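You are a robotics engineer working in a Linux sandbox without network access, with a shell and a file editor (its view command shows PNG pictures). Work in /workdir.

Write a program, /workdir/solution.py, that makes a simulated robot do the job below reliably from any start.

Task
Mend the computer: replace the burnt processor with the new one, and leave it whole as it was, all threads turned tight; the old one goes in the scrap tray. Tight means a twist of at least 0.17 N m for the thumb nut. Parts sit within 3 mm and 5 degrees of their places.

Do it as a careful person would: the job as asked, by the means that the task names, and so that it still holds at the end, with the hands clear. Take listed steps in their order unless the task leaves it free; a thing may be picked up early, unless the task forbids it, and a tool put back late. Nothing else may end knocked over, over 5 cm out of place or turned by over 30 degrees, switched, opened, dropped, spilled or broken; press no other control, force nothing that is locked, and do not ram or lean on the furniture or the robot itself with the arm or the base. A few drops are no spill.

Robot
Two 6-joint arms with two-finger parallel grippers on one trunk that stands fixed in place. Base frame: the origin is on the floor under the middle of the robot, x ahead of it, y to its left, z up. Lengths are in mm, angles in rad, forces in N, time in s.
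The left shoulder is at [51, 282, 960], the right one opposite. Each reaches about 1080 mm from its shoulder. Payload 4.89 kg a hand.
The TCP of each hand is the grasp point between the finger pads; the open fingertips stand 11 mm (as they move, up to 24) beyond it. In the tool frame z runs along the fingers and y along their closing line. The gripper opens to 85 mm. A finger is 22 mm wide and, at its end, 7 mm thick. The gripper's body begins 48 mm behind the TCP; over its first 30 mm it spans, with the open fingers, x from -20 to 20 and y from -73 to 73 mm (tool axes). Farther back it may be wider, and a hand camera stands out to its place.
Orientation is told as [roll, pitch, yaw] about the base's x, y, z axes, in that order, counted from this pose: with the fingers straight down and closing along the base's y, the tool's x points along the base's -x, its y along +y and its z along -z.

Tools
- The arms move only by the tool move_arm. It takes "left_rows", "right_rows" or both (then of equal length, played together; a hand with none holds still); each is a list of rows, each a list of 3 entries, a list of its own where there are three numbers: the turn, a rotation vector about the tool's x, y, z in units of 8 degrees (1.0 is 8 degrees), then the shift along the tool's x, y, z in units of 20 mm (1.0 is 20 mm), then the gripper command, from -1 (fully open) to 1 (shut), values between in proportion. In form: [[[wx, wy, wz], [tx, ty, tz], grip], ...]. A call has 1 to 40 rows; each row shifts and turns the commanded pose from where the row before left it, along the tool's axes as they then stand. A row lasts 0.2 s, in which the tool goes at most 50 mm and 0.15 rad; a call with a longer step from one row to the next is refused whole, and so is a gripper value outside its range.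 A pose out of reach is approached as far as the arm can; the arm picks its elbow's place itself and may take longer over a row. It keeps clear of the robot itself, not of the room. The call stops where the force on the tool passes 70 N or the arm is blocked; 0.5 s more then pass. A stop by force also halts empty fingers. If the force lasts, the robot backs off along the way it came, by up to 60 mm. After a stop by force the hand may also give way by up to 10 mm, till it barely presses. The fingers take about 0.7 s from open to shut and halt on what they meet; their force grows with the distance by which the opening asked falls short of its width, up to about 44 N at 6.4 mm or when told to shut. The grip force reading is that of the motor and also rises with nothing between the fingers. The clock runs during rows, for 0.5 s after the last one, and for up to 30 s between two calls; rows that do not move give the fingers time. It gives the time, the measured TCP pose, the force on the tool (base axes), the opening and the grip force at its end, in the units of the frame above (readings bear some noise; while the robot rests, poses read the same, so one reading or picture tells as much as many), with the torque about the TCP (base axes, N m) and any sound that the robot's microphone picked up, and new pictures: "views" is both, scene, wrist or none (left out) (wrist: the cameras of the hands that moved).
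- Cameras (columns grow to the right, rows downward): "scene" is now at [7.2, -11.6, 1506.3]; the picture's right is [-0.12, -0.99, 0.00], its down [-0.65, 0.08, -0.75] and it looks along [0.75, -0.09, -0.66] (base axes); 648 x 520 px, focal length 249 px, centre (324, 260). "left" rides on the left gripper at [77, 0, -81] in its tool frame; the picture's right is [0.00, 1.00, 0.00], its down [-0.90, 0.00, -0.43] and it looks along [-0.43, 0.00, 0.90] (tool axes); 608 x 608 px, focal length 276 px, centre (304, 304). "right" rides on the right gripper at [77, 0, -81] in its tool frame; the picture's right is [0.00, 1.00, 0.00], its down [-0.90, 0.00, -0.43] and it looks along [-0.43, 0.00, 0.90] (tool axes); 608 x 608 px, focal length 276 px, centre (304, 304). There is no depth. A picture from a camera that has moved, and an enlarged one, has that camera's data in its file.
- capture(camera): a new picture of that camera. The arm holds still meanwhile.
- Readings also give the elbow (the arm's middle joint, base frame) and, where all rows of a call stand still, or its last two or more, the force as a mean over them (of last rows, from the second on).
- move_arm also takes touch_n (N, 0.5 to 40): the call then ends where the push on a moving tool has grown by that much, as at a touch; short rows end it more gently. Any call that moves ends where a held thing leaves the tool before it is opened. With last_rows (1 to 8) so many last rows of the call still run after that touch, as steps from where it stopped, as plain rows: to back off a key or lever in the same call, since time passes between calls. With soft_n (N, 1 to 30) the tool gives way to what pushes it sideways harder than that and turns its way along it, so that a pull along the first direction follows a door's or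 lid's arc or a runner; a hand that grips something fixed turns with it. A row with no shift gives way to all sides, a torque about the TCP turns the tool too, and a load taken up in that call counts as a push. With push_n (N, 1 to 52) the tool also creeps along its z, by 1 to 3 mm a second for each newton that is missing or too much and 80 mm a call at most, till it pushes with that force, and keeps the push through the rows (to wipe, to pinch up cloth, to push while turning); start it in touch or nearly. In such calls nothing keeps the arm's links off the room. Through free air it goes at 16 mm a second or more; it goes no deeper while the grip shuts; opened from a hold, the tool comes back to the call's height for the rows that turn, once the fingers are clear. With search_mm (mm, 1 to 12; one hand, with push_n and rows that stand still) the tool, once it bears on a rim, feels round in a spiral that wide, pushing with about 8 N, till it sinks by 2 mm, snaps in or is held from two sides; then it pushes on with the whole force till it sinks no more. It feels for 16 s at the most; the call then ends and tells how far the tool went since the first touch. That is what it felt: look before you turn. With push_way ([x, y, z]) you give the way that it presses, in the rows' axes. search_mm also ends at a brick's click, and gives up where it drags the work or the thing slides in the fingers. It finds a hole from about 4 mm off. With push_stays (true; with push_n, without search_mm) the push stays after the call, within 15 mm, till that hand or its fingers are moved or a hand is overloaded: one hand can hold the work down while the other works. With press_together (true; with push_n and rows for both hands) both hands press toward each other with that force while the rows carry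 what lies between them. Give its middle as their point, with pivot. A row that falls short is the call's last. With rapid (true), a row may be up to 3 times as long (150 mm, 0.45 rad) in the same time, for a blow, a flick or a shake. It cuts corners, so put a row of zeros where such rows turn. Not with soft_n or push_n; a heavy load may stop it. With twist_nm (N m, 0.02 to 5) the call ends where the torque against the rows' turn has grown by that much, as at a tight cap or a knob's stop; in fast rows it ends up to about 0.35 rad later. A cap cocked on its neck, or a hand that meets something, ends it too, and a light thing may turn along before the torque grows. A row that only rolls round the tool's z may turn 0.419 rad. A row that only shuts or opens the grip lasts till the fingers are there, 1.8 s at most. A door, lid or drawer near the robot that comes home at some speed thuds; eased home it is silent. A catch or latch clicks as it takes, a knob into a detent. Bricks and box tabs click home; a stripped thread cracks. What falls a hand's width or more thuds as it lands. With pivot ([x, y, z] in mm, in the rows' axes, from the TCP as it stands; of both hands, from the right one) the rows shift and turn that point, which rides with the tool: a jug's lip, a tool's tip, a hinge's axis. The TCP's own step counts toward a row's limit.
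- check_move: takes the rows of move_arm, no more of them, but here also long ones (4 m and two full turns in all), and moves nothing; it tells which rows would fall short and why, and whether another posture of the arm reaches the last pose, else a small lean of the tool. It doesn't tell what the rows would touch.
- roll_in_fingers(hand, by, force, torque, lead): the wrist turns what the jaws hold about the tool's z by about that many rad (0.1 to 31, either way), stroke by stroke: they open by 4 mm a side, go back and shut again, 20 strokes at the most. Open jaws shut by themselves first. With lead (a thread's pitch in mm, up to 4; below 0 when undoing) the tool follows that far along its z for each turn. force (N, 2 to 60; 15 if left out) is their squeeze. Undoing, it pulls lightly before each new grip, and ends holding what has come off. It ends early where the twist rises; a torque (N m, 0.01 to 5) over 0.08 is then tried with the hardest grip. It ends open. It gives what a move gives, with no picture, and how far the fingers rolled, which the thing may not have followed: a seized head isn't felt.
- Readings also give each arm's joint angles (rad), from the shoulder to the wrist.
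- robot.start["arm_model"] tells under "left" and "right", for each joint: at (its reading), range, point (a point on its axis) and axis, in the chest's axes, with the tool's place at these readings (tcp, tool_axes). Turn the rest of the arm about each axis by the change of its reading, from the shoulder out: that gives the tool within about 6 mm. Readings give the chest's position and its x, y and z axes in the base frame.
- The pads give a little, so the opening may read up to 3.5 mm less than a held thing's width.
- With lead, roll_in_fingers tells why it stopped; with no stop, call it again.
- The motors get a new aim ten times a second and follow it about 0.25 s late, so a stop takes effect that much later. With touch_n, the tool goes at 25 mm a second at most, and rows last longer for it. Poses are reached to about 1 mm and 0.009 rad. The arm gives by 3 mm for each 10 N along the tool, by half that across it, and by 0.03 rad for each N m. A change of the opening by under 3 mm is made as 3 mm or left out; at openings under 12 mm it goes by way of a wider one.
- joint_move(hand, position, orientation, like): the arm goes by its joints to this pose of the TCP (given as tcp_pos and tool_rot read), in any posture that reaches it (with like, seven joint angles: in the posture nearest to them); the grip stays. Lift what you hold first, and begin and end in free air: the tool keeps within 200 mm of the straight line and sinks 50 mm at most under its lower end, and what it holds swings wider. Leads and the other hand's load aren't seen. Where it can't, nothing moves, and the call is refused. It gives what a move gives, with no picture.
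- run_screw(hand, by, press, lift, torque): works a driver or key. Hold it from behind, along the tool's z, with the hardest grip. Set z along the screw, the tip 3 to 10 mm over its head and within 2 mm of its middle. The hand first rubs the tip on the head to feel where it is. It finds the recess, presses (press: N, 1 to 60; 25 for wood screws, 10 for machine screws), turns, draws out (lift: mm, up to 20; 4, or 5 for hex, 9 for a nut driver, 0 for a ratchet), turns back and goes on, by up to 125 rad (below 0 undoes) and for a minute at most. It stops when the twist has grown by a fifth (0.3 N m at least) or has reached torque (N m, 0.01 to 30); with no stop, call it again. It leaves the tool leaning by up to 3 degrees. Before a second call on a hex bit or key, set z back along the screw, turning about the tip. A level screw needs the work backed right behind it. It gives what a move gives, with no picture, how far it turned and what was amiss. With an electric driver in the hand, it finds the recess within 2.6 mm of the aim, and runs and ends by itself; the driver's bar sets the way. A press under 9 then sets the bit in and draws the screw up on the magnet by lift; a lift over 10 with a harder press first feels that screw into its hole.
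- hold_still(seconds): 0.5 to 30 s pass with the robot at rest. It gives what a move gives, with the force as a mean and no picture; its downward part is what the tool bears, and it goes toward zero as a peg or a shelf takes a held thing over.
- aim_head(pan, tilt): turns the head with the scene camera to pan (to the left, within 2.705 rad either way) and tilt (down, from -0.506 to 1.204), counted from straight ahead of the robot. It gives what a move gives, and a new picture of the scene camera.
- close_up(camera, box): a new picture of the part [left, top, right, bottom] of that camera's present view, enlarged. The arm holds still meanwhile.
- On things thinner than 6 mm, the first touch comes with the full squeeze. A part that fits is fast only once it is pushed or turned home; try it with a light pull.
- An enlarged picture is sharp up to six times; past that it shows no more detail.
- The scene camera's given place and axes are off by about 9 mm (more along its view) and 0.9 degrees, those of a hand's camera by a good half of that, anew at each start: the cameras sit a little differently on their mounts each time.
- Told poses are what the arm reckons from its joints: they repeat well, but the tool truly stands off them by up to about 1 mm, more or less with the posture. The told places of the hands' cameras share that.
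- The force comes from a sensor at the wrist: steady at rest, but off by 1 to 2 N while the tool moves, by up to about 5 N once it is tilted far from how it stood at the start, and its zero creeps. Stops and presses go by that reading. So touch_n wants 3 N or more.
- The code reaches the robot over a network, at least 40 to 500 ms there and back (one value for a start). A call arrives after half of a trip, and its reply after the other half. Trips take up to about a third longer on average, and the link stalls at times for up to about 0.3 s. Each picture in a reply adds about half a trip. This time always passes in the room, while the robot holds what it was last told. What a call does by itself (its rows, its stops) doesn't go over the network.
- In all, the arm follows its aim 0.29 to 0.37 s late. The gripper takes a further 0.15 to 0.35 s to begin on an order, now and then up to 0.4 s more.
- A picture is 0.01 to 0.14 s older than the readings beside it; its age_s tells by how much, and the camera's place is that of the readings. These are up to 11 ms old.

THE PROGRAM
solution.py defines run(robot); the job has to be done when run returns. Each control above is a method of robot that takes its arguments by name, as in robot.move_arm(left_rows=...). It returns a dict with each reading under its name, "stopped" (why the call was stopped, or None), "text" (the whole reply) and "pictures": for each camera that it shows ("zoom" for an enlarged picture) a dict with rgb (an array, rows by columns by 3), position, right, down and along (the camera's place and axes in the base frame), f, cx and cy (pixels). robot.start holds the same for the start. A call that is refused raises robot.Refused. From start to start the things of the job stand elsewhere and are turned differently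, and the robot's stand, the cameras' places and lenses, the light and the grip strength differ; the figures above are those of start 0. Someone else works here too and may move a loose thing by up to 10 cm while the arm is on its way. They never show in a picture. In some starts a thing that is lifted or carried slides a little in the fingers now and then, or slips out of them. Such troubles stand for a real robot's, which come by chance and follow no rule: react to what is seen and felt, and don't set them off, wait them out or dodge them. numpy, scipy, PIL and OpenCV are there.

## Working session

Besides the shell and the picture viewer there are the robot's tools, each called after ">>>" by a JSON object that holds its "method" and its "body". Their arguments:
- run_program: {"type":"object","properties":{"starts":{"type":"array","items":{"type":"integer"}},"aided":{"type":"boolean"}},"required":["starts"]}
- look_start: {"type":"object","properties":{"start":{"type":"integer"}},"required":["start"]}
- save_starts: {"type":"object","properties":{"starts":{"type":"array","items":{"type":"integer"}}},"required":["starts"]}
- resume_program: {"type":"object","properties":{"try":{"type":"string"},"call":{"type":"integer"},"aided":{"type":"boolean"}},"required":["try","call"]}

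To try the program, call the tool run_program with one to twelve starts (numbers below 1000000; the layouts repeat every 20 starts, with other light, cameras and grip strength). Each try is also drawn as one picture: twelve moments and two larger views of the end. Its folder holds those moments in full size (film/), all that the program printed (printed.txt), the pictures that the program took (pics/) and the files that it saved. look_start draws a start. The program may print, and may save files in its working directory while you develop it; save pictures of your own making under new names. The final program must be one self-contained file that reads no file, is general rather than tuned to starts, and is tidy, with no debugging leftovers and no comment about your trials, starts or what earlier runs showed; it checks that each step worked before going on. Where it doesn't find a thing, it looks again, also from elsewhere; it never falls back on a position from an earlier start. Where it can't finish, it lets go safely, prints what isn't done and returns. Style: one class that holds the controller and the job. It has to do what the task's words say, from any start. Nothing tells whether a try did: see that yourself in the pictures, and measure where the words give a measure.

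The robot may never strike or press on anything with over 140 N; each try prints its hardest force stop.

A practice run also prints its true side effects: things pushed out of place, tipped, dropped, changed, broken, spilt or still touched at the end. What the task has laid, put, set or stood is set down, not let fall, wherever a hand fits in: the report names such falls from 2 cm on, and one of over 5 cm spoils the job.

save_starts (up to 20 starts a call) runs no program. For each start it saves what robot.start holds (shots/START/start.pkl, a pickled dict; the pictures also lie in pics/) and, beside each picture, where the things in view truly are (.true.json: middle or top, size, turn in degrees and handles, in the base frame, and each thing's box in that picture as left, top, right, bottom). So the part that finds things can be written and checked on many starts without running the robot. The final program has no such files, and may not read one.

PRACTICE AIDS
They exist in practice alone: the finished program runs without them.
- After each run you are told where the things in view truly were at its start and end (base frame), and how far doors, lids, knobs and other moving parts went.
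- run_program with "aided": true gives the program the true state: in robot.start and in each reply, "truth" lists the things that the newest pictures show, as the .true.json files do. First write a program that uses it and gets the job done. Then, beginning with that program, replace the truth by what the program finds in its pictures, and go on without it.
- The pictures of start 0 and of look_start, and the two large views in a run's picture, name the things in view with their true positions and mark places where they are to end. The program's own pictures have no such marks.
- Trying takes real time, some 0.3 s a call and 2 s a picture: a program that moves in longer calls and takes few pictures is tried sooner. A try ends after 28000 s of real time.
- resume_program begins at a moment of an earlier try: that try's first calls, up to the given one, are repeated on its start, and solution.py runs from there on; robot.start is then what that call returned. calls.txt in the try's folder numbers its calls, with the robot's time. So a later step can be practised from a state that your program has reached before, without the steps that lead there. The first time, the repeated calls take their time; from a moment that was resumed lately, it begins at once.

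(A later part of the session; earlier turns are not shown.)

```bash
cd /workdir; ls runs | tail -20; wc dev/main.py; cat dev/main.py | sed -n 1,420p
```

```text
010_start0
011_start0
011_start1
011_start4
011_start5
012_start0
012_start5
013_start5
014_start0
014_start1
014_start10
014_start11
014_start2
014_start3
014_start4
014_start5
014_start6
014_start7
014_start8
014_start9
 1260  7437 62517 dev/main.py
"""Replace the burnt processor of the computer that lies on the blue work mat.

Poses are 4x4 matrices in the mat's frame: the origin is in its middle, z points up from its
top, lengths are in mm. A part's frame lies in the middle of its underside. A hand's frame is
its tool frame turned so that z points up, and y along the closing line, when the fingers hang.
"""
from itertools import product
from types import SimpleNamespace

import cv2
import numpy as np
from numpy.lib.stride_tricks import sliding_window_view
from numpy.linalg import inv, norm
from scipy.ndimage import gaussian_filter1d
from scipy.optimize import least_squares
from scipy.spatial.transform import Rotation


def frame(place=(0, 0, 0), turn=(0, 0, 0)):
    pose = np.eye(4)
    pose[:3, :3] = Rotation.from_rotvec(turn).as_matrix()
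    pose[:3, 3] = place
    return pose


def flat(place=(0, 0, 0), yaw=0.0):
    return frame(place, (0, 0, yaw))


def raised(pose, height):
    return frame((0, 0, height)) @ pose


def carried(pose, points):
    return np.asarray(points, float) @ pose[:3, :3].T + pose[:3, 3]


def twist_of(pose):
    return np.r_[pose[:3, 3], Rotation.from_matrix(pose[:3, :3]).as_rotvec()]


def lean_of(pose):
    """The rotation vector that tips the vertical onto the pose's z axis."""
    axis = np.cross((0, 0, 1), pose[:3, 2])
    return axis / max(norm(axis), 1e-9) * np.arctan2(norm(axis), pose[2, 2])


def yaw_of(pose):
    upright = frame(turn=-lean_of(pose)) @ pose
    return np.arctan2(upright[1, 0], upright[0, 0])


def wrapped(angle, period=2 * np.pi):
    return (angle + period / 2) % period - period / 2


def first(option):
    return option[0]


def edge(normal, offset, ends, z, side=0.0):
    """Points of a straight edge as rows of x, y, z, outward normal and height of the wall below."""
    nx, ny = normal
    along = np.linspace(*ends, max(2, int(min(abs(ends[1] - ends[0]) / 1.5, 40))))
    return [(nx * offset + abs(ny) * s, ny * offset + abs(nx) * s, z, nx, ny, side) for s in along]


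def oblong(half_x, half_y, z, side=0.0, at=(0, 0), corner=1.5):
    points = []
    for sign in (-1, 1):
        points += edge((sign, 0), half_x + sign * at[0],
                       (at[1] - half_y + corner, at[1] + half_y - corner), z, side)
        points += edge((0, sign), half_y + sign * at[1],
                       (at[0] - half_x + corner, at[0] + half_x - corner), z, side)
    return points


def ring(radius, z, side=0.0, at=(0, 0)):
    angles = np.linspace(0, 2 * np.pi, int(10 + 3 * radius), endpoint=False)
    return [(at[0] + radius * c, at[1] + radius * s, z, c, s, side)
            for c, s in zip(np.cos(angles), np.sin(angles))]


def shape(name, size, period, edges, level=0.0, **details):
    return SimpleNamespace(name=name, size=np.array(size, float), period=period,
                           edges=np.array(edges, float), level=level, **details)


def item(name, kind):
    return SimpleNamespace(name=name, kind=kind, pose=None, home=None, views=[], missed=[])


# The parts. size: half width, half length and height. period: the turn after which a part looks
# the same. level: the height of its underside in the computer. tip: how high over its underside
# the fingertips grip it. entry: how far over its level it has to be lifted to come clear.
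STUD = 42.0
STUD_TOP = 85.0
NUT = shape('nut', (12.3, 12.3, 14.7), 0, ring(12.3, 14.7, 10) + ring(3.3, 14.7),
            level=74.7, tip=5.3, entry=10.5)
BAR = shape('bar', (8, 52, 6), np.pi,
            oblong(7.95, 51.85, 6, 5) + ring(3.7, 6, at=(0, STUD)) + ring(3.7, 6, at=(0, -STUD)),
            level=68.7, tip=0.3, entry=16.5)
FAN = shape('fan', (25, 25, 12), np.pi / 2,
            oblong(24.95, 24.95, 12, 12) + ring(23.65, 12) + ring(9, 11.6)
            + sum((ring(2.1, 12, at=at) for at in product((-20.5, 20.5), repeat=2)), []),
            level=55.8, tip=6.3, entry=6.0)
COOLER = shape('cooler', (28, 50, 38.2), np.pi,
               sum((ring(7.5, 38.2, at=(0, s * STUD)) + ring(3.55, 38.2, at=(0, s * STUD))
                    + edge((s, 0), 27.45, (-19, 19), 31.2) + edge((0, s), 26.9, (-19, 19), 31.2)
                    for s in (-1, 1)), []),
               level=30.3, tip=11.0, entry=55.0)
CHIP = shape('chip', (20, 20, 6), np.pi / 2, oblong(20, 20, 1.9, 1.7) + oblong(16.4, 16.4, 6),
             level=24.2, tip=-2.7, entry=7.0)
TRAY = shape('tray', (42.5, 50, 22), np.pi,
             oblong(42.5, 50, 22, corner=13) + oblong(39.5, 47, 22, corner=10))
SOCKET = shape('socket', (25, 48, 28.2), np.pi,
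               sum((edge((0, s), 25, (-24, 24), 28.2) + edge((s, 0), 25, (13, 24), 28.2)
                    + edge((s, 0), 25, (-24, -13), 28.2) + ring(5.9, 30.1, at=(0, s * STUD))
                    for s in (-1, 1)), []))
BOARD = shape('board', (120, 105, 16), 2 * np.pi,
              oblong(95, 95, 6.4, at=(25, -10)) + oblong(85, 85, 16.4, at=(25, -10))
              + oblong(13, 14, 18.4, at=(68, -4)) + ring(10, 19.4, at=(69, -44)))

# What stands up from the mainboard, whose frame lies under the socket: middle, half size, top.
BOARD_BLOCKS = (((25, -10), (95, 95), 17), ((25, -78), (76, 11), 47), ((100, 5), (11, 70), 48),
                ((-12, 66), (29, 5), 30), ((72, 49), (5, 16), 30),
                ((0, STUD), (4, 4), STUD_TOP), ((0, -STUD), (4, 4), STUD_TOP))
# Points on the yellow corner of the processor, and on the yellow mark beside the socket.
MARKS = {'chip': ((-18.2, 18.2, 2), (-14, 14, 6), (-13, 13.5, 6)),
         'socket': ((-31, 32, 16), (-30, 33, 16), (-32, 31, 16))}
MAT = np.array([155.0, 270.0])    # half size of the blue field
GRID = 50                         # spacing of the lines printed on it
TRAY_FLOOR = 4.0
RAILS = 8.0                       # height of the rails under the new processor
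PITCH = 1.0                       # of the studs' thread
TIGHT = 0.17                      # N m that the task asks of a nut
TWIST = 0.27                      # N m that it is given
SPREAD = 11.0                     # by how much the fingers open wider than a part
TRIES = 8

SIDES = {'left': 1, 'right': -1}
TOOL_AXES = np.array([-1, 1, -1])    # signs that take a hand's axes to its tool's
WRIST_RANGE = 2.8
FINEST_STEP = np.array([0.65, 0.65, 0.65, 0.006, 0.006, 0.006])
LEVEL_AXES, UPRIGHT_AXES, ALL_AXES = (0, 1, 5), (0, 1, 2, 5), range(6)
# Where the left hand looks at the grid from; the right one mirrors it: place, lean and yaw.
STANCES = (((-40, 150, 185), (0, 0), 0), ((-40, 150, 175), (0, 0), 1.1),
           ((-40, 150, 170), (0, 0), 2.2), ((-60, 40, 150), (0, 0), 1.6),
           ((-70, -150, 160), (0, 0), 0.8), ((-80, -60, 150), (0, 0), -1.2),
           ((-80, 130, 165), (0, 0), -2.2), ((-90, 190, 135), (0, 0), -1.4),
           ((-70, 160, 150), (0, -0.45), -0.3), ((-60, 190, 160), (0.35, 0), 0),
           ((10, 150, 170), (-0.25, -0.25), 0.3))


class Job:
    """The controller of both arms, and the repair done with it."""

    def __init__(self, robot):
        self.robot = robot
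        self.state = robot.start
        self.hand = 'right'
        self.aim = {hand: self.told(hand) for hand in SIDES}
        self.opening = dict.fromkeys(SIDES, 85.0)
        self.base = {hand: np.eye(4) for hand in SIDES}
        self.lens = {hand: self.view_of(robot.start['pictures'][hand]) for hand in SIDES}
        self.mount = {hand: inv(self.aim[hand]) @ self.lens[hand].pose for hand in SIDES}
        self.load, self.hold = None, None
        self.overviews, self.stands = [], []
        self.board, self.tray = item('mainboard', BOARD), item('scrap tray', TRAY)
        self.new, self.burnt = item('new processor', CHIP), item('burnt processor', CHIP)
        self.nuts = [item('first nut', NUT), item('second nut', NUT)]
        self.stack = [item('cooler', COOLER), item('fan', FAN), item('clamp bar', BAR)] + self.nuts
        self.parts = [self.new, self.burnt] + self.stack
        self.things = [self.board, self.tray] + self.parts
        self.seat = np.eye(4)

    # ---------------------------------------------------------------- moving

    def told(self, hand):
        """The hand's pose in the base frame, as its arm reckons it."""
        turn = Rotation.from_euler('xyz', self.state[hand + '_tool_rot']).as_rotvec()
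        return frame(self.state[hand + '_tcp_pos'], turn)

    def where(self):
        return self.base[self.hand] @ self.told(self.hand)

    def aimed(self):
        return self.base[self.hand] @ self.aim[self.hand]

    def posture(self, hand, pose):
        """The mm of reach left at a pose, and how far the last joint is from its middle."""
        told = inv(self.base[hand]) @ pose
        wrist = carried(told, (0, 0, 242)) - (60, 420 * SIDES[hand], 960)
        heading = (np.arctan2(wrist[1], wrist[0])
                   + SIDES[hand] * np.arcsin(133.3 / max(norm(wrist[:2]), 134)))
        across = np.array([-np.sin(heading), np.cos(heading), 0])
        outward = np.cross(across, told[:3, 2])
        stretch = wrist - across * (wrist @ across) - 99.7 * outward / norm(outward)
        return 817 - norm(stretch), wrapped(yaw_of(told) - heading)

    def spare(self, hand, pose):
        """How well a hand reaches a pose and the air over it, in mm; below zero it does not."""
        reach, winding = self.posture(hand, raised(pose, 45))
        return min(reach - 2, 400 * (WRIST_RANGE + 0.1 - abs(winding)))

    @staticmethod
    def strain(spare):
        """What it costs to work with so little reach to spare."""
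        return np.interp(spare, (0, 12, 50), (30, 14, 0))

    def effort(self, hand, pose):
        """What it costs to change to this hand and to roll its wrist to a pose."""
        now = self.base[hand] @ self.aim[hand]
        return 2.5 * abs(self.posture(hand, pose)[1] - self.posture(hand, now)[1]) + 8 * (hand != self.hand)

    def wound(self, hand, pose, winding):
        return pose @ flat(yaw=winding - self.posture(hand, pose)[1])

    def row(self, step=np.zeros(6)):
        shift, turn = step[:3] * TOOL_AXES / 20, step[3:] * TOOL_AXES / np.radians(8)
        return [turn.tolist(), shift.tolist(), 1 - 2 * self.opening[self.hand] / 85]

    def play(self, rows, **limits):
        """Run rows; gives why they were stopped, or ''. Notes a load that has left the fingers."""
        self.state = self.robot.move_arm(**{self.hand + '_rows': rows}, **limits)
        stop = self.state['stopped'] or ('out of reach' * ('out of reach' in self.state['text']))
        if self.load and 'left the tool' in stop:
            self.state = self.robot.move_arm(**{self.hand + '_rows': [self.row()]})
        if self.load and self.gap() < self.load.kind.size[0]:
            print('The', self.load.name, 'has slipped out of the fingers.')
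            self.release()
            return 'slipped'
        return stop

    def follow(self, path, **limits):
        hand = self.hand
        path = [inv(self.base[hand]) @ pose for pose in path]
        for done in range(0, len(path), 40):
            poses = [self.aim[hand]] + path[done:done + 40]
            stop = self.play([self.row(twist_of(inv(a) @ b)) for a, b in zip(poses, poses[1:])],
                             **limits)
            self.aim[hand] = self.told(hand) if stop else poses[-1]
            if "row's line" in stop:
                way = (poses[-1] - poses[0])[:3, 3]
                share = (self.told(hand) - poses[0])[:3, 3] @ way / (way @ way)
                self.aim[hand] = frame(share * way) @ poses[0]
            if stop:
                return stop
        return ''

    def between(self, start, goal, step):
        """Poses on the straight way, with the wrist turning the way that its range allows."""
        turn = yaw_of(goal) - yaw_of(start)
        winding = self.posture(self.hand, goal)[1] - self.posture(self.hand, start)[1]
        turn = winding + wrapped(turn - winding)
        shift, tipping = (goal - start)[:3, 3], lean_of(goal) - lean_of(start)
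        count = int(max(norm(shift) / step, np.hypot(turn, norm(tipping)) / 0.14)) + 1
        return [frame(start[:3, 3] + share * shift, lean_of(start) + share * tipping)
                @ flat(yaw=yaw_of(start) + share * turn) for share in np.linspace(0, 1, count + 1)]

    def line(self, goal, step=30, **limits):
        return self.follow(self.between(self.aimed(), goal, step)[1:], **limits)

    def anchor(self):
        """Take the arm's reading as its aim, where they differ by more than its finest step."""
        aim, told = self.aim[self.hand], self.told(self.hand)
        error = np.r_[(told - aim)[:3, 3], twist_of(told @ inv(aim))[3:]]
        shift, turn = np.split(error * (abs(error) > FINEST_STEP), 2)
        self.aim[self.hand] = frame(aim[:3, 3] + shift, turn) @ frame(turn=twist_of(aim)[3:])

    def line_up(self, goal):
        """Come exactly over a goal, a little lower than the hand is now."""
        self.anchor()
        self.line(raised(goal, self.aimed()[2, 3] - goal[2, 3] - 3), 3, touch_n=6)

    def lower(self, goal, force=4.0):
        """Go gently down till the goal or a touch; gives the height left."""
        for _ in range(2):
            before = self.where()[2, 3]
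            stop = self.line(goal, 2.5, touch_n=force)
            left = self.where()[2, 3] - goal[2, 3]
            if not stop or left < 5 or before - self.where()[2, 3] < 2:
                break
        return left

    def roll(self, angle, **limits):
        count = int(abs(angle) / 0.4) + 1
        start = self.aim[self.hand]
        stop = self.play([self.row(np.r_[np.zeros(5), angle / count])] * count, **limits)
        self.aim[self.hand] = self.told(self.hand) if stop else start @ flat(yaw=angle)
        return stop

    def wind(self, winding, **limits):
        return self.roll(winding - self.posture(self.hand, self.aimed())[1], **limits)

    def fingers(self, opening):
        self.opening[self.hand] = min(opening, 85.0)
        self.play([self.row()])

    def gap(self):
        return self.state[self.hand + '_opening']

    @staticmethod
    def fingertips(opening):
        """How far the fingertips stand beyond the TCP."""
        return np.interp(opening, (0, 24, 40, 56, 70, 85), (23.9, 23.7, 22.6, 19.7, 16.1, 11))

    def hand_points(self, opening):
        """Points on the underside of the fingers, the gripper's body and the camera."""
        half, tip = opening / 2, -self.fingertips(opening)
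        quarter = ((11, half, tip), (11, half + 7, tip), (11, half + 13, tip + 20),
                   (18, half + 30, tip + 45), (30, 73, 48), (30, 36, 48), (30, 0, 48))
        return np.array([(sx * x, sy * y, z) for x, y, z in quarter for sx in (-1, 1) for sy in (-1, 1)]
                        + [(x, y, 58) for x in (-60, -97) for y in (-20, 20)])

    @staticmethod
    def underside(kind):
        return np.array(list(product(*(np.linspace(-h, h, 2 + int(h / 12)) for h in kind.size[:2]), [0])))

    def distances(self, points, but=None):
        """For each obstacle and point: the level distance between them, and the height over it."""
        boxes = [(flat(), (0, 0), 0)] + [(pose, CHIP.size[:2], RAILS) for pose in self.stands]
        for thing in self.things:
            if thing.pose is None or thing is but or thing is self.load:
                continue
            if thing is self.board:
                boxes += [(thing.pose @ flat((*at, 0)), half, top) for at, half, top in BOARD_BLOCKS]
            else:
                top = carried(thing.pose, self.underside(thing.kind))[:, 2].max() + thing.kind.size[2]
                boxes.append((flat(thing.pose[:3, 3], yaw_of(thing.pose)), thing.kind.size[:2], top))
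        level = [norm(np.maximum(abs(carried(inv(pose), points)[..., :2]) - half, 0), axis=-1)
                 for pose, half, _ in boxes]
        return np.array(level), np.array([points[..., 2] - top for _, _, top in boxes])

    def crowding(self, pose, thing):
        """How many obstacles the hand, open for the thing, would touch or nearly touch at a pose."""
        points = carried(pose, self.hand_points(2 * thing.kind.size[0] + SPREAD))
        return np.clip(1 - np.maximum(*self.distances(points, thing)).min(1) / 6, 0, 1).sum()

    def lift_needed(self, poses, floor):
        """How much higher each pose has to be for the hand and its load to pass over everything."""
        points = self.hand_points(self.gap())
        if self.load:
            points = np.r_[points, carried(self.hold, self.underside(self.load.kind))]
        points = np.array([carried(pose, points) for pose in poses])
        level, over = self.distances(points)
        lack = np.where(level < 20, 12 - over, 0).max((0, 2))
        return np.maximum(np.maximum(lack, floor - points[..., 2].min(1)), 0)

    def travel(self, goal):
        """Rise, pass over what lies between and come down to the goal; gives whether it got there."""
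        self.anchor()
        path = self.between(self.aimed(), goal, 28)
        far = norm((goal - path[0])[:2, 3]) > 25
        own = np.array([pose[2, 3] for pose in path])
        heights = own + self.lift_needed(path, 45 if far else 0)
        heights = np.minimum(np.maximum.accumulate(heights), np.maximum.accumulate(heights[::-1])[::-1])
        index = np.arange(len(path))
        heights = (heights - 22 * abs(index[:, None] - index)).max(1)
        path = [raised(pose, lift) for pose, lift in zip(path, heights - own)]
        stop = heights[0] - own[0] > 1 and self.line(path[0], 20)
        stop = stop or self.follow(path[1:])
        if not stop and heights[-1] - own[-1] > 1:
            stop = self.line(goal, 5, touch_n=6)
        return not stop

    def withdraw(self):
        self.travel(self.base[self.hand] @ flat((540, 430 * SIDES[self.hand], 1030)))

    def use(self, hand):
        if hand != self.hand:
            self.withdraw()
            self.hand = hand

    # ---------------------------------------------------------------- seeing

    @staticmethod
    def view_of(picture):
        axes = np.column_stack([picture[key] for key in ('right', 'down', 'along')])
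        return SimpleNamespace(rgb=np.asarray(picture['rgb'], np.float32), f=picture['f'],
                               centre=np.array([picture['cx'], picture['cy']], float),
                               pose=frame(picture['position'], Rotation.from_matrix(axes).as_rotvec()))

    def capture(self):
        view = self.view_of(self.robot.capture(camera=self.hand)['pictures'][self.hand])
        view.pose = self.where() @ self.mount[self.hand]
        return view

    def close_up(self, kind, pose, margin):
        """An enlarged picture, by the hand in use, of the place where a part should be."""
        lens = self.lens[self.hand]
        lens.pose = self.where() @ self.mount[self.hand]
        corners = list(product(*((-h - margin, h + margin) for h in kind.size[:2]), kind.size[2:]))
        spots = self.pixels(lens, carried(pose, corners))
        width = min(lens.rgb.shape[:2])
        side = int(np.clip(np.ptp(spots, axis=0).max(), width / 6, width))
        left, top = np.clip((spots.min(0) + spots.max(0) - side) / 2, 0, width - side).astype(int).tolist()
        reply = self.robot.close_up(camera=self.hand, box=[left, top, left + side, top + side])
        view = self.view_of(reply['pictures']['zoom'])
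        view.pose = lens.pose
        return view

    @staticmethod
    def pixels(view, points):
        local = (points - view.pose[:3, 3]) @ view.pose[:3, :3]
        return view.centre + view.f * local[..., :2] / np.maximum(local[..., 2:], 1.0)

    @staticmethod
    def on_plane(view, pixels, z):
        rays = np.c_[(pixels - view.centre) / view.f, np.ones(len(pixels))] @ view.pose[:3, :3].T
        return view.pose[:3, 3] + rays * (z - view.pose[2, 3]) / np.minimum(rays[:, 2:], -1e-3)

    @staticmethod
    def sample(view, pixels):
        where = (pixels.reshape(len(pixels), -1, 2) - 0.5).astype(np.float32)
        values = cv2.remap(view.rgb, where, None, cv2.INTER_LINEAR, borderMode=cv2.BORDER_REPLICATE)
        return values.reshape(pixels.shape[:-1] + (3,))

    @staticmethod
    def is_blue(rgb):
```

```bash
cd /workdir; cat dev/main.py | sed -n 420,830p
```

```text
    def is_blue(rgb):
        red, green, blue = np.moveaxis(rgb, -1, 0)
        return (blue - red > 0.2 * blue) & (blue > 1.1 * green) & (blue > 50)

    @staticmethod
    def peaks(profiles, steps):
        """Where along each profile it is highest, between its samples, and how high it is there."""
        inner = profiles[:, 1:-1]
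        summits = np.where((inner >= profiles[:, :-2]) & (inner > profiles[:, 2:]), inner, 0)
        index, rows = summits.argmax(1), np.arange(len(profiles))
        before, top, after = (profiles[rows, index + k] for k in range(3))
        shift = np.clip(0.5 * (before - after) / (before - 2 * top + after - 1e-9), -1, 1)
        return steps[index + 1] + shift * (steps[1] - steps[0]), summits[rows, index]

    def tint(self, view, pose, points):
        return np.median(self.sample(view, self.pixels(view, carried(pose, points))), axis=0) + 1

    @staticmethod
    def outline(view, kind, pose):
        """The points of the edges that the camera sees, and their directions, in the part's frame."""
        points, normals, walls = kind.edges[:, :3], kind.edges[:, 3:5], kind.edges[:, 5]
        to_eye = carried(inv(pose), view.pose[:3, 3]) - points
        wall_seen = walls * (to_eye[:, :2] * normals).sum(1) / np.maximum(to_eye[:, 2], 1)
        feet, tops = wall_seen > 0, (wall_seen <= 0) | (wall_seen > 1.2)
        ways = np.c_[-normals[:, 1], normals[:, 0], 0 * walls]
        return (np.r_[points[tops], (points - np.outer(walls, (0, 0, 1)))[feet]],
                np.r_[ways[tops], ways[feet]])

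    def match(self, view, kind, variants, span, cell):
        """Slide each pose variant over a level square. Gives (score, pose) pairs, best first."""
        eye, top = view.pose[:3, 3], np.median(kind.edges[:, 2])
        plane = np.median([pose[2, 3] for pose in variants]) + top
        drawings = []
        for pose in variants:
            points, ways = self.outline(view, kind, pose)
            some = slice(None, None, 1 + len(points) // 160)
            ends = (self.on_plane(view, self.pixels(view, carried(pose, p[some])), plane)[:, :2]
                    for p in (points, points + ways))
            drawings.append(tuple(ends))
        steps = int(span / cell)
        drawn = np.concatenate([points for points, _ in drawings])
        corner = drawn.min(0) - (steps + 1) * cell
        count = ((drawn.max(0) - corner) / cell).astype(int) + steps + 3
        x, y = corner[:, None, None] + np.indices(count) * cell
        blur = 0.4 * cell * view.f / (eye[2] - plane)
        smooth = SimpleNamespace(rgb=cv2.GaussianBlur(view.rgb, (0, 0), blur))
        image = self.sample(smooth, self.pixels(view, np.dstack([x, y, 0 * x + plane])))
        dx, dy = (cv2.Sobel(image, -1, *order) / 8 for order in ((0, 1), (1, 0)))
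        xx, yy, xy = (cv2.GaussianBlur((a * b).sum(2), (0, 0), 0.8)
                      for a, b in ((dx, dx), (dy, dy), (dx, dy)))
        angles = np.arange(16, dtype=np.float32)[:, None, None] * np.float32(np.pi / 8)
        fits = ((yy - xx) * np.cos(angles) - 2 * xy * np.sin(angles)) / (xx + yy + 80)
        windows = sliding_window_view(fits, (2 * steps + 1,) * 2, axis=(1, 2))
        found = []
        for pose, (points, ahead) in zip(variants, drawings):
            row, column = np.round((points - corner) / cell).astype(int).T - steps
            way = np.round(np.arctan2(*(ahead - points).T[::-1]) * 16 / np.pi).astype(int) % 16
            scores = windows[way, row, column].mean(0)
            shift = (np.array(np.unravel_index(scores.argmax(), scores.shape)) - steps) * cell
            shift *= (eye[2] - pose[2, 3] - top) / (eye[2] - plane)
            found.append((scores.max(), frame((*shift, 0)) @ pose))
        return sorted(found, key=first, reverse=True)

    def trace(self, view, kind, pose, reach):
        """Look for each edge point up to reach mm across its edge."""
        points, ways = self.outline(view, kind, pose)
        spots = self.pixels(view, carried(pose, points))
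        along = self.pixels(view, carried(pose, points + ways)) - spots
        along /= norm(along, axis=1, keepdims=True) + 1e-9
        across = along[:, ::-1] * (1, -1)
        scale = view.f / norm(carried(pose, points).mean(0) - view.pose[:3, 3])
        sharpness = max(1.0, 0.16 * scale)
        steps = np.arange(-1, 1.001, 0.5 / (reach * scale + 3)) * (reach * scale + 3)
        strip = (spots[:, None, None] + across[:, None, None] * steps[:, None, None]
                 + along[:, None, None] * np.linspace(-0.6, 0.6, 5)[:, None] * scale)
        slope = gaussian_filter1d(self.sample(view, strip).mean(2), 2 * sharpness, 1, order=1)
        contrast = norm(slope, axis=2) * 5 * sharpness
        nearness = np.exp(-0.5 * (steps / (reach * scale)) ** 2)
        offset, strength = self.peaks(np.sqrt(contrast) * nearness, steps)
        inside = ((spots > 6) & (spots < np.array(view.rgb.shape[1::-1]) - 6)).all(1)
        good = inside & (strength ** 2 > 12)
        return SimpleNamespace(view=view, points=points[good], across=across[good] / scale,
                               spots=(spots + across * offset[:, None])[good], slack=max(0.35, 0.5 / scale),
                               tried=max(inside.sum(), 0.6 * len(points)))

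    def misses(self, trace, pose):
        spots = self.pixels(trace.view, carried(pose, trace.points))
        return ((spots - trace.spots) * trace.across).sum(1)

    def fit(self, views, kind, pose, free=LEVEL_AXES, reaches=(2.0, 1.0, 0.6)):
        """Adjust the free axes of the pose (x, y, z and the turns about them) to the edges seen.

        Gives the pose and, for the worst view, the share of the edges that lie where it says.
        """
        free = [axis for axis in free if axis != 5 or kind.period]
        units = np.array([1, 1, 1, 0.02, 0.02, 0.02])

        def moved(values):
            change = np.zeros(6)
            change[free] = values
            return pose @ frame(*np.split(change * units, 2))

        def errors(values):
            trial = moved(values)
            return np.concatenate([self.misses(trace, trial) for trace in traces] + [0.02 * values])

        for reach in reaches:
            traces = [self.trace(view, kind, pose, reach) for view in views]
            pose = moved(least_squares(errors, np.zeros(len(free)), loss='cauchy',
                                       f_scale=reach / 4, max_nfev=15).x)
        return pose, min((abs(self.misses(t, pose)) < t.slack).sum() / t.tried for t in traces)

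    def support(self, views, kind, pose):
        """How well the worst view bears out a pose, each being allowed a small shift of its own."""
        fits = [self.fit([view], kind, pose, (0, 1), (1.0, 0.6)) for view in views]
        return min(share * (norm((own - pose)[:3, 3]) < 1.4) for own, share in fits)

    def refine(self, views, kind, pose):
        """Fit a pose: flat and on a known level, unless the views clearly show it otherwise."""
        if kind in (BOARD, SOCKET):
            pose = self.fit(views, kind, flat((*pose[:2, 3], 0), yaw_of(pose)))[0]
            return pose, self.support(views, kind, pose)
        leaning = self.fit(views, kind, pose, ALL_AXES)[0]
        pose = self.fit(views, kind, flat(pose[:3, 3], yaw_of(pose)), UPRIGHT_AXES)[0]
        levels = (0, kind.level) + (TRAY_FLOOR, RAILS) * (kind is CHIP)
        step = min((level - pose[2, 3] for level in levels), key=abs)
        if abs(step) < (1.5 if len(views) > 1 else 3.0):
            pose = self.fit(views, kind, raised(pose, step))[0]
        support, rival = self.support(views, kind, pose), self.support(views, kind, leaning)
        if rival > support + 0.1 and norm(lean_of(leaning)) > 0.06:
            return leaning, rival
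        return pose, support

    def turned_to_mark(self, view, kind, pose):
        """The pose, turned by quarters till the yellow mark is where it belongs; None if unclear."""
        turned = [pose @ flat(yaw=quarters * np.pi / 2) for quarters in range(4)]
        tints = np.array([self.tint(view, option, MARKS[kind.name]) for option in turned])
        yellowness = (tints[:, :2].min(1) - tints[:, 2]) / tints.max(1)
        return turned[yellowness.argmax()] if np.diff(np.sort(yellowness))[-1] > 0.2 else None

    def has_colours(self, thing, view, pose):
        def tint(points):
            return self.tint(view, pose, np.array(points)[:, :3])

        kind = thing.kind
        if kind is CHIP:
            rim, lid = tint(oblong(18.2, 18.2, 2, corner=8)), tint(oblong(14, 14, 6, corner=8))
            if thing is self.new:
                return rim[1] > rim[0] and lid[0] > 1.3 * rim[0] and np.ptp(lid) < 0.35 * lid.max()
            return rim[0] > rim[1]
        if kind is FAN:
            return tint(ring(5, 12)).sum() > 1.15 * tint(ring(24.3, 12)).sum()
        if kind is BAR:
            red, green, _ = tint(oblong(4, 28, 6))
            return red > 1.1 * green
        if kind is COOLER:
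            red, _, blue = tint(ring(5.7, 38.2, at=(0, STUD)) + ring(5.7, 38.2, at=(0, -STUD)))
            return red > 1.05 * blue
        if kind is TRAY:
            red, green, blue = tint(oblong(41, 48.5, 22, corner=12))
            return min(red, green) > 1.08 * blue and red > 0.85 * green
        if kind is NUT:
            top = tint(ring(8, 14.7))
            return np.ptp(top) < 0.5 * top.max()
        return True

    def is_other(self, thing, pose):
        return any(other is not thing and other.kind is thing.kind and other.pose is not None
                   and norm((other.pose - pose)[:3, 3] * (1, 1, 0.3)) < 8 for other in self.things)

    def candidates(self, thing, view, guess, heights, span, cell):
        """The likeliest poses round a guess, at any turn and at these heights."""
        kind = thing.kind
        count = max(1, int(kind.period * norm(kind.size[:2]) / (2.2 * cell))) | 1
        yaws = yaw_of(guess) + kind.period * (np.arange(count) - count // 2) / count
        variants = [flat((*guess[:2, 3], z), yaw) for z in heights for yaw in yaws]
        return [pose for score, pose in self.match(view, kind, variants, span, cell)[:4]
                if score > 0.3 and not self.is_other(thing, pose)]

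    def recognise(self, thing, view, guess):
        """The pose of the thing near the guess in a close view, or None."""
        kind = thing.kind
        anywhere = [0] if kind in (BOARD, SOCKET, TRAY) else np.arange(-7, STUD_TOP + 10, 12)
        searches = (([guess[2, 3]], 14, 1.2 if kind is BOARD else 0.7), (anywhere, 32, 1.2))
        best, best_support = None, 0.62
        for pose in (pose for search in searches for pose in self.candidates(thing, view, guess, *search)):
            pose = self.fit([view], kind, pose, UPRIGHT_AXES, (2.0, 1.2))[0]
            pose, support = self.refine([view], kind, pose)
            if support > best_support and self.has_colours(thing, view, pose):
                best, best_support = pose, support
            if best_support > 0.78:
                break
        if best is not None and thing is self.new:
            return self.turned_to_mark(view, kind, best)
        return best

    def vantage(self, point, distance, earlier=()):
        """Bring a hand camera to look down on a point, from another side than earlier views did."""
        def bearing(camera):
            return (camera[:3, 3] - point) / norm(camera[:3, 3] - point)

        options = []
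        for hand in [self.hand] if self.load else SIDES:
            toward = carried(self.base[hand], (60, 420 * SIDES[hand], 0))[:2] - point[:2]
            axis = np.array([-toward[1], toward[0], 0]) / norm(toward)
            stand_off = flat((77 - (0.12 if self.load else 0.28) * distance, 0, distance - 81))
            poses = [frame(point, lean * axis) @ flat(yaw=yaw) @ stand_off
                     for lean in (0, 0.2, 0.4, 0.6) for yaw in np.arange(8) * np.pi / 4]
            for pose, lift in zip(poses, self.lift_needed(poses, 70)):
                pose = raised(pose, lift)
                reach, winding = self.posture(hand, pose)
                parallax = min([0.4] + [norm(bearing(pose @ self.mount[hand]) - bearing(view.pose))
                                        for view in earlier])
                if reach > 5 and abs(winding) < WRIST_RANGE - 0.3:
                    options.append((60 * norm(lean_of(pose)) + 5 * abs(np.sin(2 * yaw_of(pose)))
                                    + self.effort(hand, pose) - 0.3 * min(reach, 70) - 120 * parallax,
                                    hand, pose))
        if not options:
            return False
        _, hand, pose = min(options, key=first)
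        self.use(hand)
        self.travel(pose)
        return True

    def confirm(self, thing, pose, views):
        """Note the thing's pose if these views agree on it; gives whether they do."""
        pose, support = self.refine(views, thing.kind, pose)
        if support > 0.5:
            thing.pose, thing.views = pose, views[-2:]
        return support > 0.5

    def inspect(self, thing, guess):
        """Look closely at where the thing should be, till views from two sides agree on its pose."""
        kind, taken, last = thing.kind, [], None
        for _ in range(4):
            middle = carried(guess, (25, -10, 16) if kind is BOARD else (0, 0, kind.size[2]))
            if not self.vantage(middle, 260 if kind is BOARD else 180, taken):
                break
            view = self.close_up(kind, guess, 10 if last else 26)
            taken.append(view)
            pose = self.recognise(thing, view, guess)
            if pose is None:
                if not last and (len(taken) > 1 or guess is not thing.pose):
                    break
            elif last and self.confirm(thing, pose, [last, view]):
                return True
            else:
                guess, last = pose, view
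        return False

    def sightings(self, thing, view, yaw):
        """Where in a wide picture the thing may lie, as (support, pose) pairs."""
        middle = self.on_plane(view, view.centre[None] - (0, 0.35 * view.f), 0)[0]
        for offset in product((-100, 0, 100), repeat=2):
            guess = flat(middle + (*offset, 0), yaw)
            low = thing.kind in (BOARD, TRAY) or not self.is_on_board(guess, 60)
            for pose in self.candidates(thing, view, guess, (0,) if low else (0, 22, 45, 70), 54, 1.5)[:2]:
                pose, support = self.fit([view], thing.kind, pose, LEVEL_AXES if low else UPRIGHT_AXES,
                                         (2.5, 1.5))
                if -20 < pose[2, 3] < 100 and self.has_colours(thing, view, pose):
                    yield support, pose

    def search(self, thing, views, yaw):
        """Look over wide pictures for the thing, and closely at what may be it, the likeliest first."""
        found, tried = [], []
        for count, view in enumerate(views):
            found += self.sightings(thing, view, yaw)
            for support, pose in sorted(found, key=first, reverse=True):
                if (support > max(0.85 - 0.04 * count, 0.5)
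                        and all(norm((pose - other)[:2, 3]) > 8 for other in tried)):
                    tried.append(pose)
                    if self.inspect(thing, pose):
                        return True
        return False

    def locate(self, thing):
        """Find the thing where it was last, or else anywhere on and round the mat."""
        last = np.eye(4) if thing.pose is None else thing.pose
        if self.search(thing, self.overviews, 0) if thing.pose is None else self.inspect(thing, last):
            return
        print('Looking for the %s.' % thing.name)
        stations = [last[:2, 3]] + sorted(product((-150, 0, 150), range(-300, 301, 150)),
                                          key=lambda station: norm(station - last[:2, 3]))
        for distance in (290, 220):
            views = (self.capture() for station in stations if self.vantage(np.r_[station, 0.0], distance))
            if self.search(thing, views, yaw_of(last)):
                return
        raise RuntimeError('the %s is nowhere to be seen' % thing.name)

    def is_on_board(self, pose, margin=0):
        return (self.board.pose is not None
                and abs(carried(inv(self.board.pose), pose[:3, 3])[:2] - (25, -10)).max() < 95 + margin)

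    # ---------------------------------------------------------------- calibrating

    def blue_patches(self, view):
        """The pixels of the blue patches in a view, the largest first."""
        blue = self.is_blue(cv2.GaussianBlur(view.rgb, (0, 0), 1)).astype(np.uint8)
        _, labels, stats, _ = cv2.connectedComponentsWithStats(blue)
        return [np.argwhere(labels == label)[:, ::-1] + 0.5
                for label in 1 + np.argsort(-stats[1:, cv2.CC_STAT_AREA])[:8]]

    def as_mat(self, view, patch, tolerance):
        """The pose in the base frame of a patch that has the mat's shape, or None."""
        eye = view.pose[:3, 3]
        points = self.on_plane(view, patch, eye[2] - 750)
        middle, sides, angle = cv2.minAreaRect(points[:, :2].astype(np.float32))
        scales = 2 * MAT / np.maximum(np.sort(sides), 1)
        if abs(scales[0] / scales[1] - 1) > tolerance or not 0.7 < scales[1] < 1.4:
            return None
        yaw = wrapped(np.radians(angle) + np.pi / 2 * (sides[0] > sides[1]), np.pi)
        return flat(eye + (np.r_[middle, eye[2] - 750] - eye) * scales[1], yaw)

    def find_mat(self):
        for pan, tilt in ((0, 0.75), (0.3, 0.65), (-0.3, 0.65), (0, 0.95), (0, 0.5)):
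            wide = self.view_of(self.robot.aim_head(pan=pan, tilt=tilt)['pictures']['scene'])
            for patch in self.blue_patches(wide):
                if self.as_mat(wide, patch, 0.25) is None:
                    continue
                box = np.r_[np.maximum(patch.min(0) - 10, 0), np.minimum(patch.max(0) + 10, wide.rgb.shape[1::-1])]
                close = self.view_of(self.robot.close_up(camera='scene', box=box.astype(int).tolist())['pictures']['zoom'])
                for part in self.blue_patches(close)[:1]:
                    mat = self.as_mat(close, part, 0.1)
                    if mat is not None:
                        return mat
        raise RuntimeError('the work mat is nowhere to be seen')

    def fix_on_grid(self, view):
        """Set the view's pose by the lines printed on the mat; gives whether they were clear."""
        lines = np.array([(x, y, 1, 0) for x in range(-100, 101, GRID) for y in np.arange(-262.5, 263, 12.5) if y % GRID]
                         + [(x, y, 0, 1) for y in range(-250, 251, GRID) for x in np.arange(-137.5, 138, 12.5) if x % GRID])
        points, normals = (np.c_[pair, np.zeros(len(lines))] for pair in (lines[:, :2], lines[:, 2:]))
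        start = view.pose

        def errors(change):
            view.pose = start @ frame(change[:3], change[3:] / 200)
            misses = ((self.on_plane(view, spots, 0) - points[seen]) * normals[seen]).sum(1)
            return misses * 200 / norm(points[seen] - start[:3, 3], axis=1)

        for reach in (18, 8, 3, 2):
            steps = np.arange(-reach - 3, reach + 3.01, 0.25)
            strips = self.pixels(view, points[:, None, None] + normals[:, None, None] * steps[:, None, None]
                                 + normals[:, None, None, (1, 0, 2)] * np.arange(-5, 6)[:, None])
            colours = self.sample(view, strips)
            brightness = np.log(colours.mean(2)[..., :2].sum(-1) + 5)
            ridges = -gaussian_filter1d(brightness, 3, 1, order=2, mode='nearest')
            offsets, strength = self.peaks(ridges[:, 12:-12], steps[12:-12])
            seen = ((self.is_blue(colours).mean((1, 2)) > 0.97)
                    & ((strips > 0) & (strips < view.rgb.shape[1::-1])).all((1, 2, 3)))
            if seen.sum() < 40:
                return False
            seen &= strength > 0.5 * np.median(strength[seen])
            spots = self.pixels(view, (points + normals * offsets[:, None])[seen])
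            change = np.zeros(6)
            for scale in (reach / 3, reach / 10):
                change = least_squares(errors, change, loss='cauchy', f_scale=scale).x
            misses = errors(change)
            start = view.pose
        return np.percentile(abs(misses), 70) < 0.2

    def calibrate(self, hand):
        """Learn from the mat's grid where this arm stands and how its camera sits on the hand.

        Gives the pictures taken for it.
        """
        self.use(hand)
        side, shots = SIDES[hand], []
        nominal, ahead = self.mount[hand], flat((0, 0, 200))

        def errors(change):
            self.base[hand] = frame(change[:3], change[3:6] / 200) @ rough
            self.mount[hand] = nominal @ frame(change[6:9], change[9:] / 200)
            misses = [twist_of(inv(view.pose @ ahead) @ self.base[hand] @ told @ self.mount[hand] @ ahead)
                      for told, view in shots]
            return np.r_[(np.array(misses) * (1, 1, 1, 150, 150, 150)).ravel(),
                         change[:6] / 400, change[6:] / 100]

        self.travel(flat((-40, 150 * side, 190)))
        view = self.capture()
        for patch in self.blue_patches(view)[:1]:
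            points = self.on_plane(view, patch, 0)[:, :2] * (-1, side)
            excess = (np.percentile(points, 99.9, axis=0) - MAT) * (-1, side)
            self.base[hand] = flat((*-excess, 0)) @ self.base[hand]
        rough = self.base[hand]
        for (x, y, z), (roll, pitch), yaw in STANCES:
            pose = frame((x, y * side, z), (roll * side, pitch, 0)) @ flat(yaw=yaw * side)
            if self.spare(hand, raised(pose, -40)) > 0 and self.travel(pose):
                view = self.capture()
                if self.fix_on_grid(view):
                    shots.append((self.told(hand), view))
                    misses = errors(least_squares(errors, np.zeros(12), loss='soft_l1', f_scale=0.3).x)
        if len(shots) < 4 or np.percentile(abs(misses), 80) > 0.8:
            raise RuntimeError('the %s camera could not be calibrated on the mat' % hand)
        return [view for _, view in shots]

    # ---------------------------------------------------------------- handling

    def place_of(self, thing):
        """Where a part belongs. The fan goes by the cooler, which has some play on the studs."""
        cooler, fan = self.stack[:2]
        if thing is fan and self.is_seated(cooler):
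            return cooler.pose @ inv(cooler.home) @ fan.home
        return self.seat @ thing.home

    def is_seated(self, thing, tolerance=1.5):
        """Whether a part was last seen in its place in the computer; tolerance is for its height."""
        pose = inv(self.seat @ thing.home) @ thing.pose
        return (norm(pose[:2, 3]) < 2.4 and (thing.kind is NUT or abs(yaw_of(pose)) < 0.065)
                and abs(carried(pose, self.underside(thing.kind))[:, 2]).max() < tolerance)

    def is_on_stud(self, thing):
```

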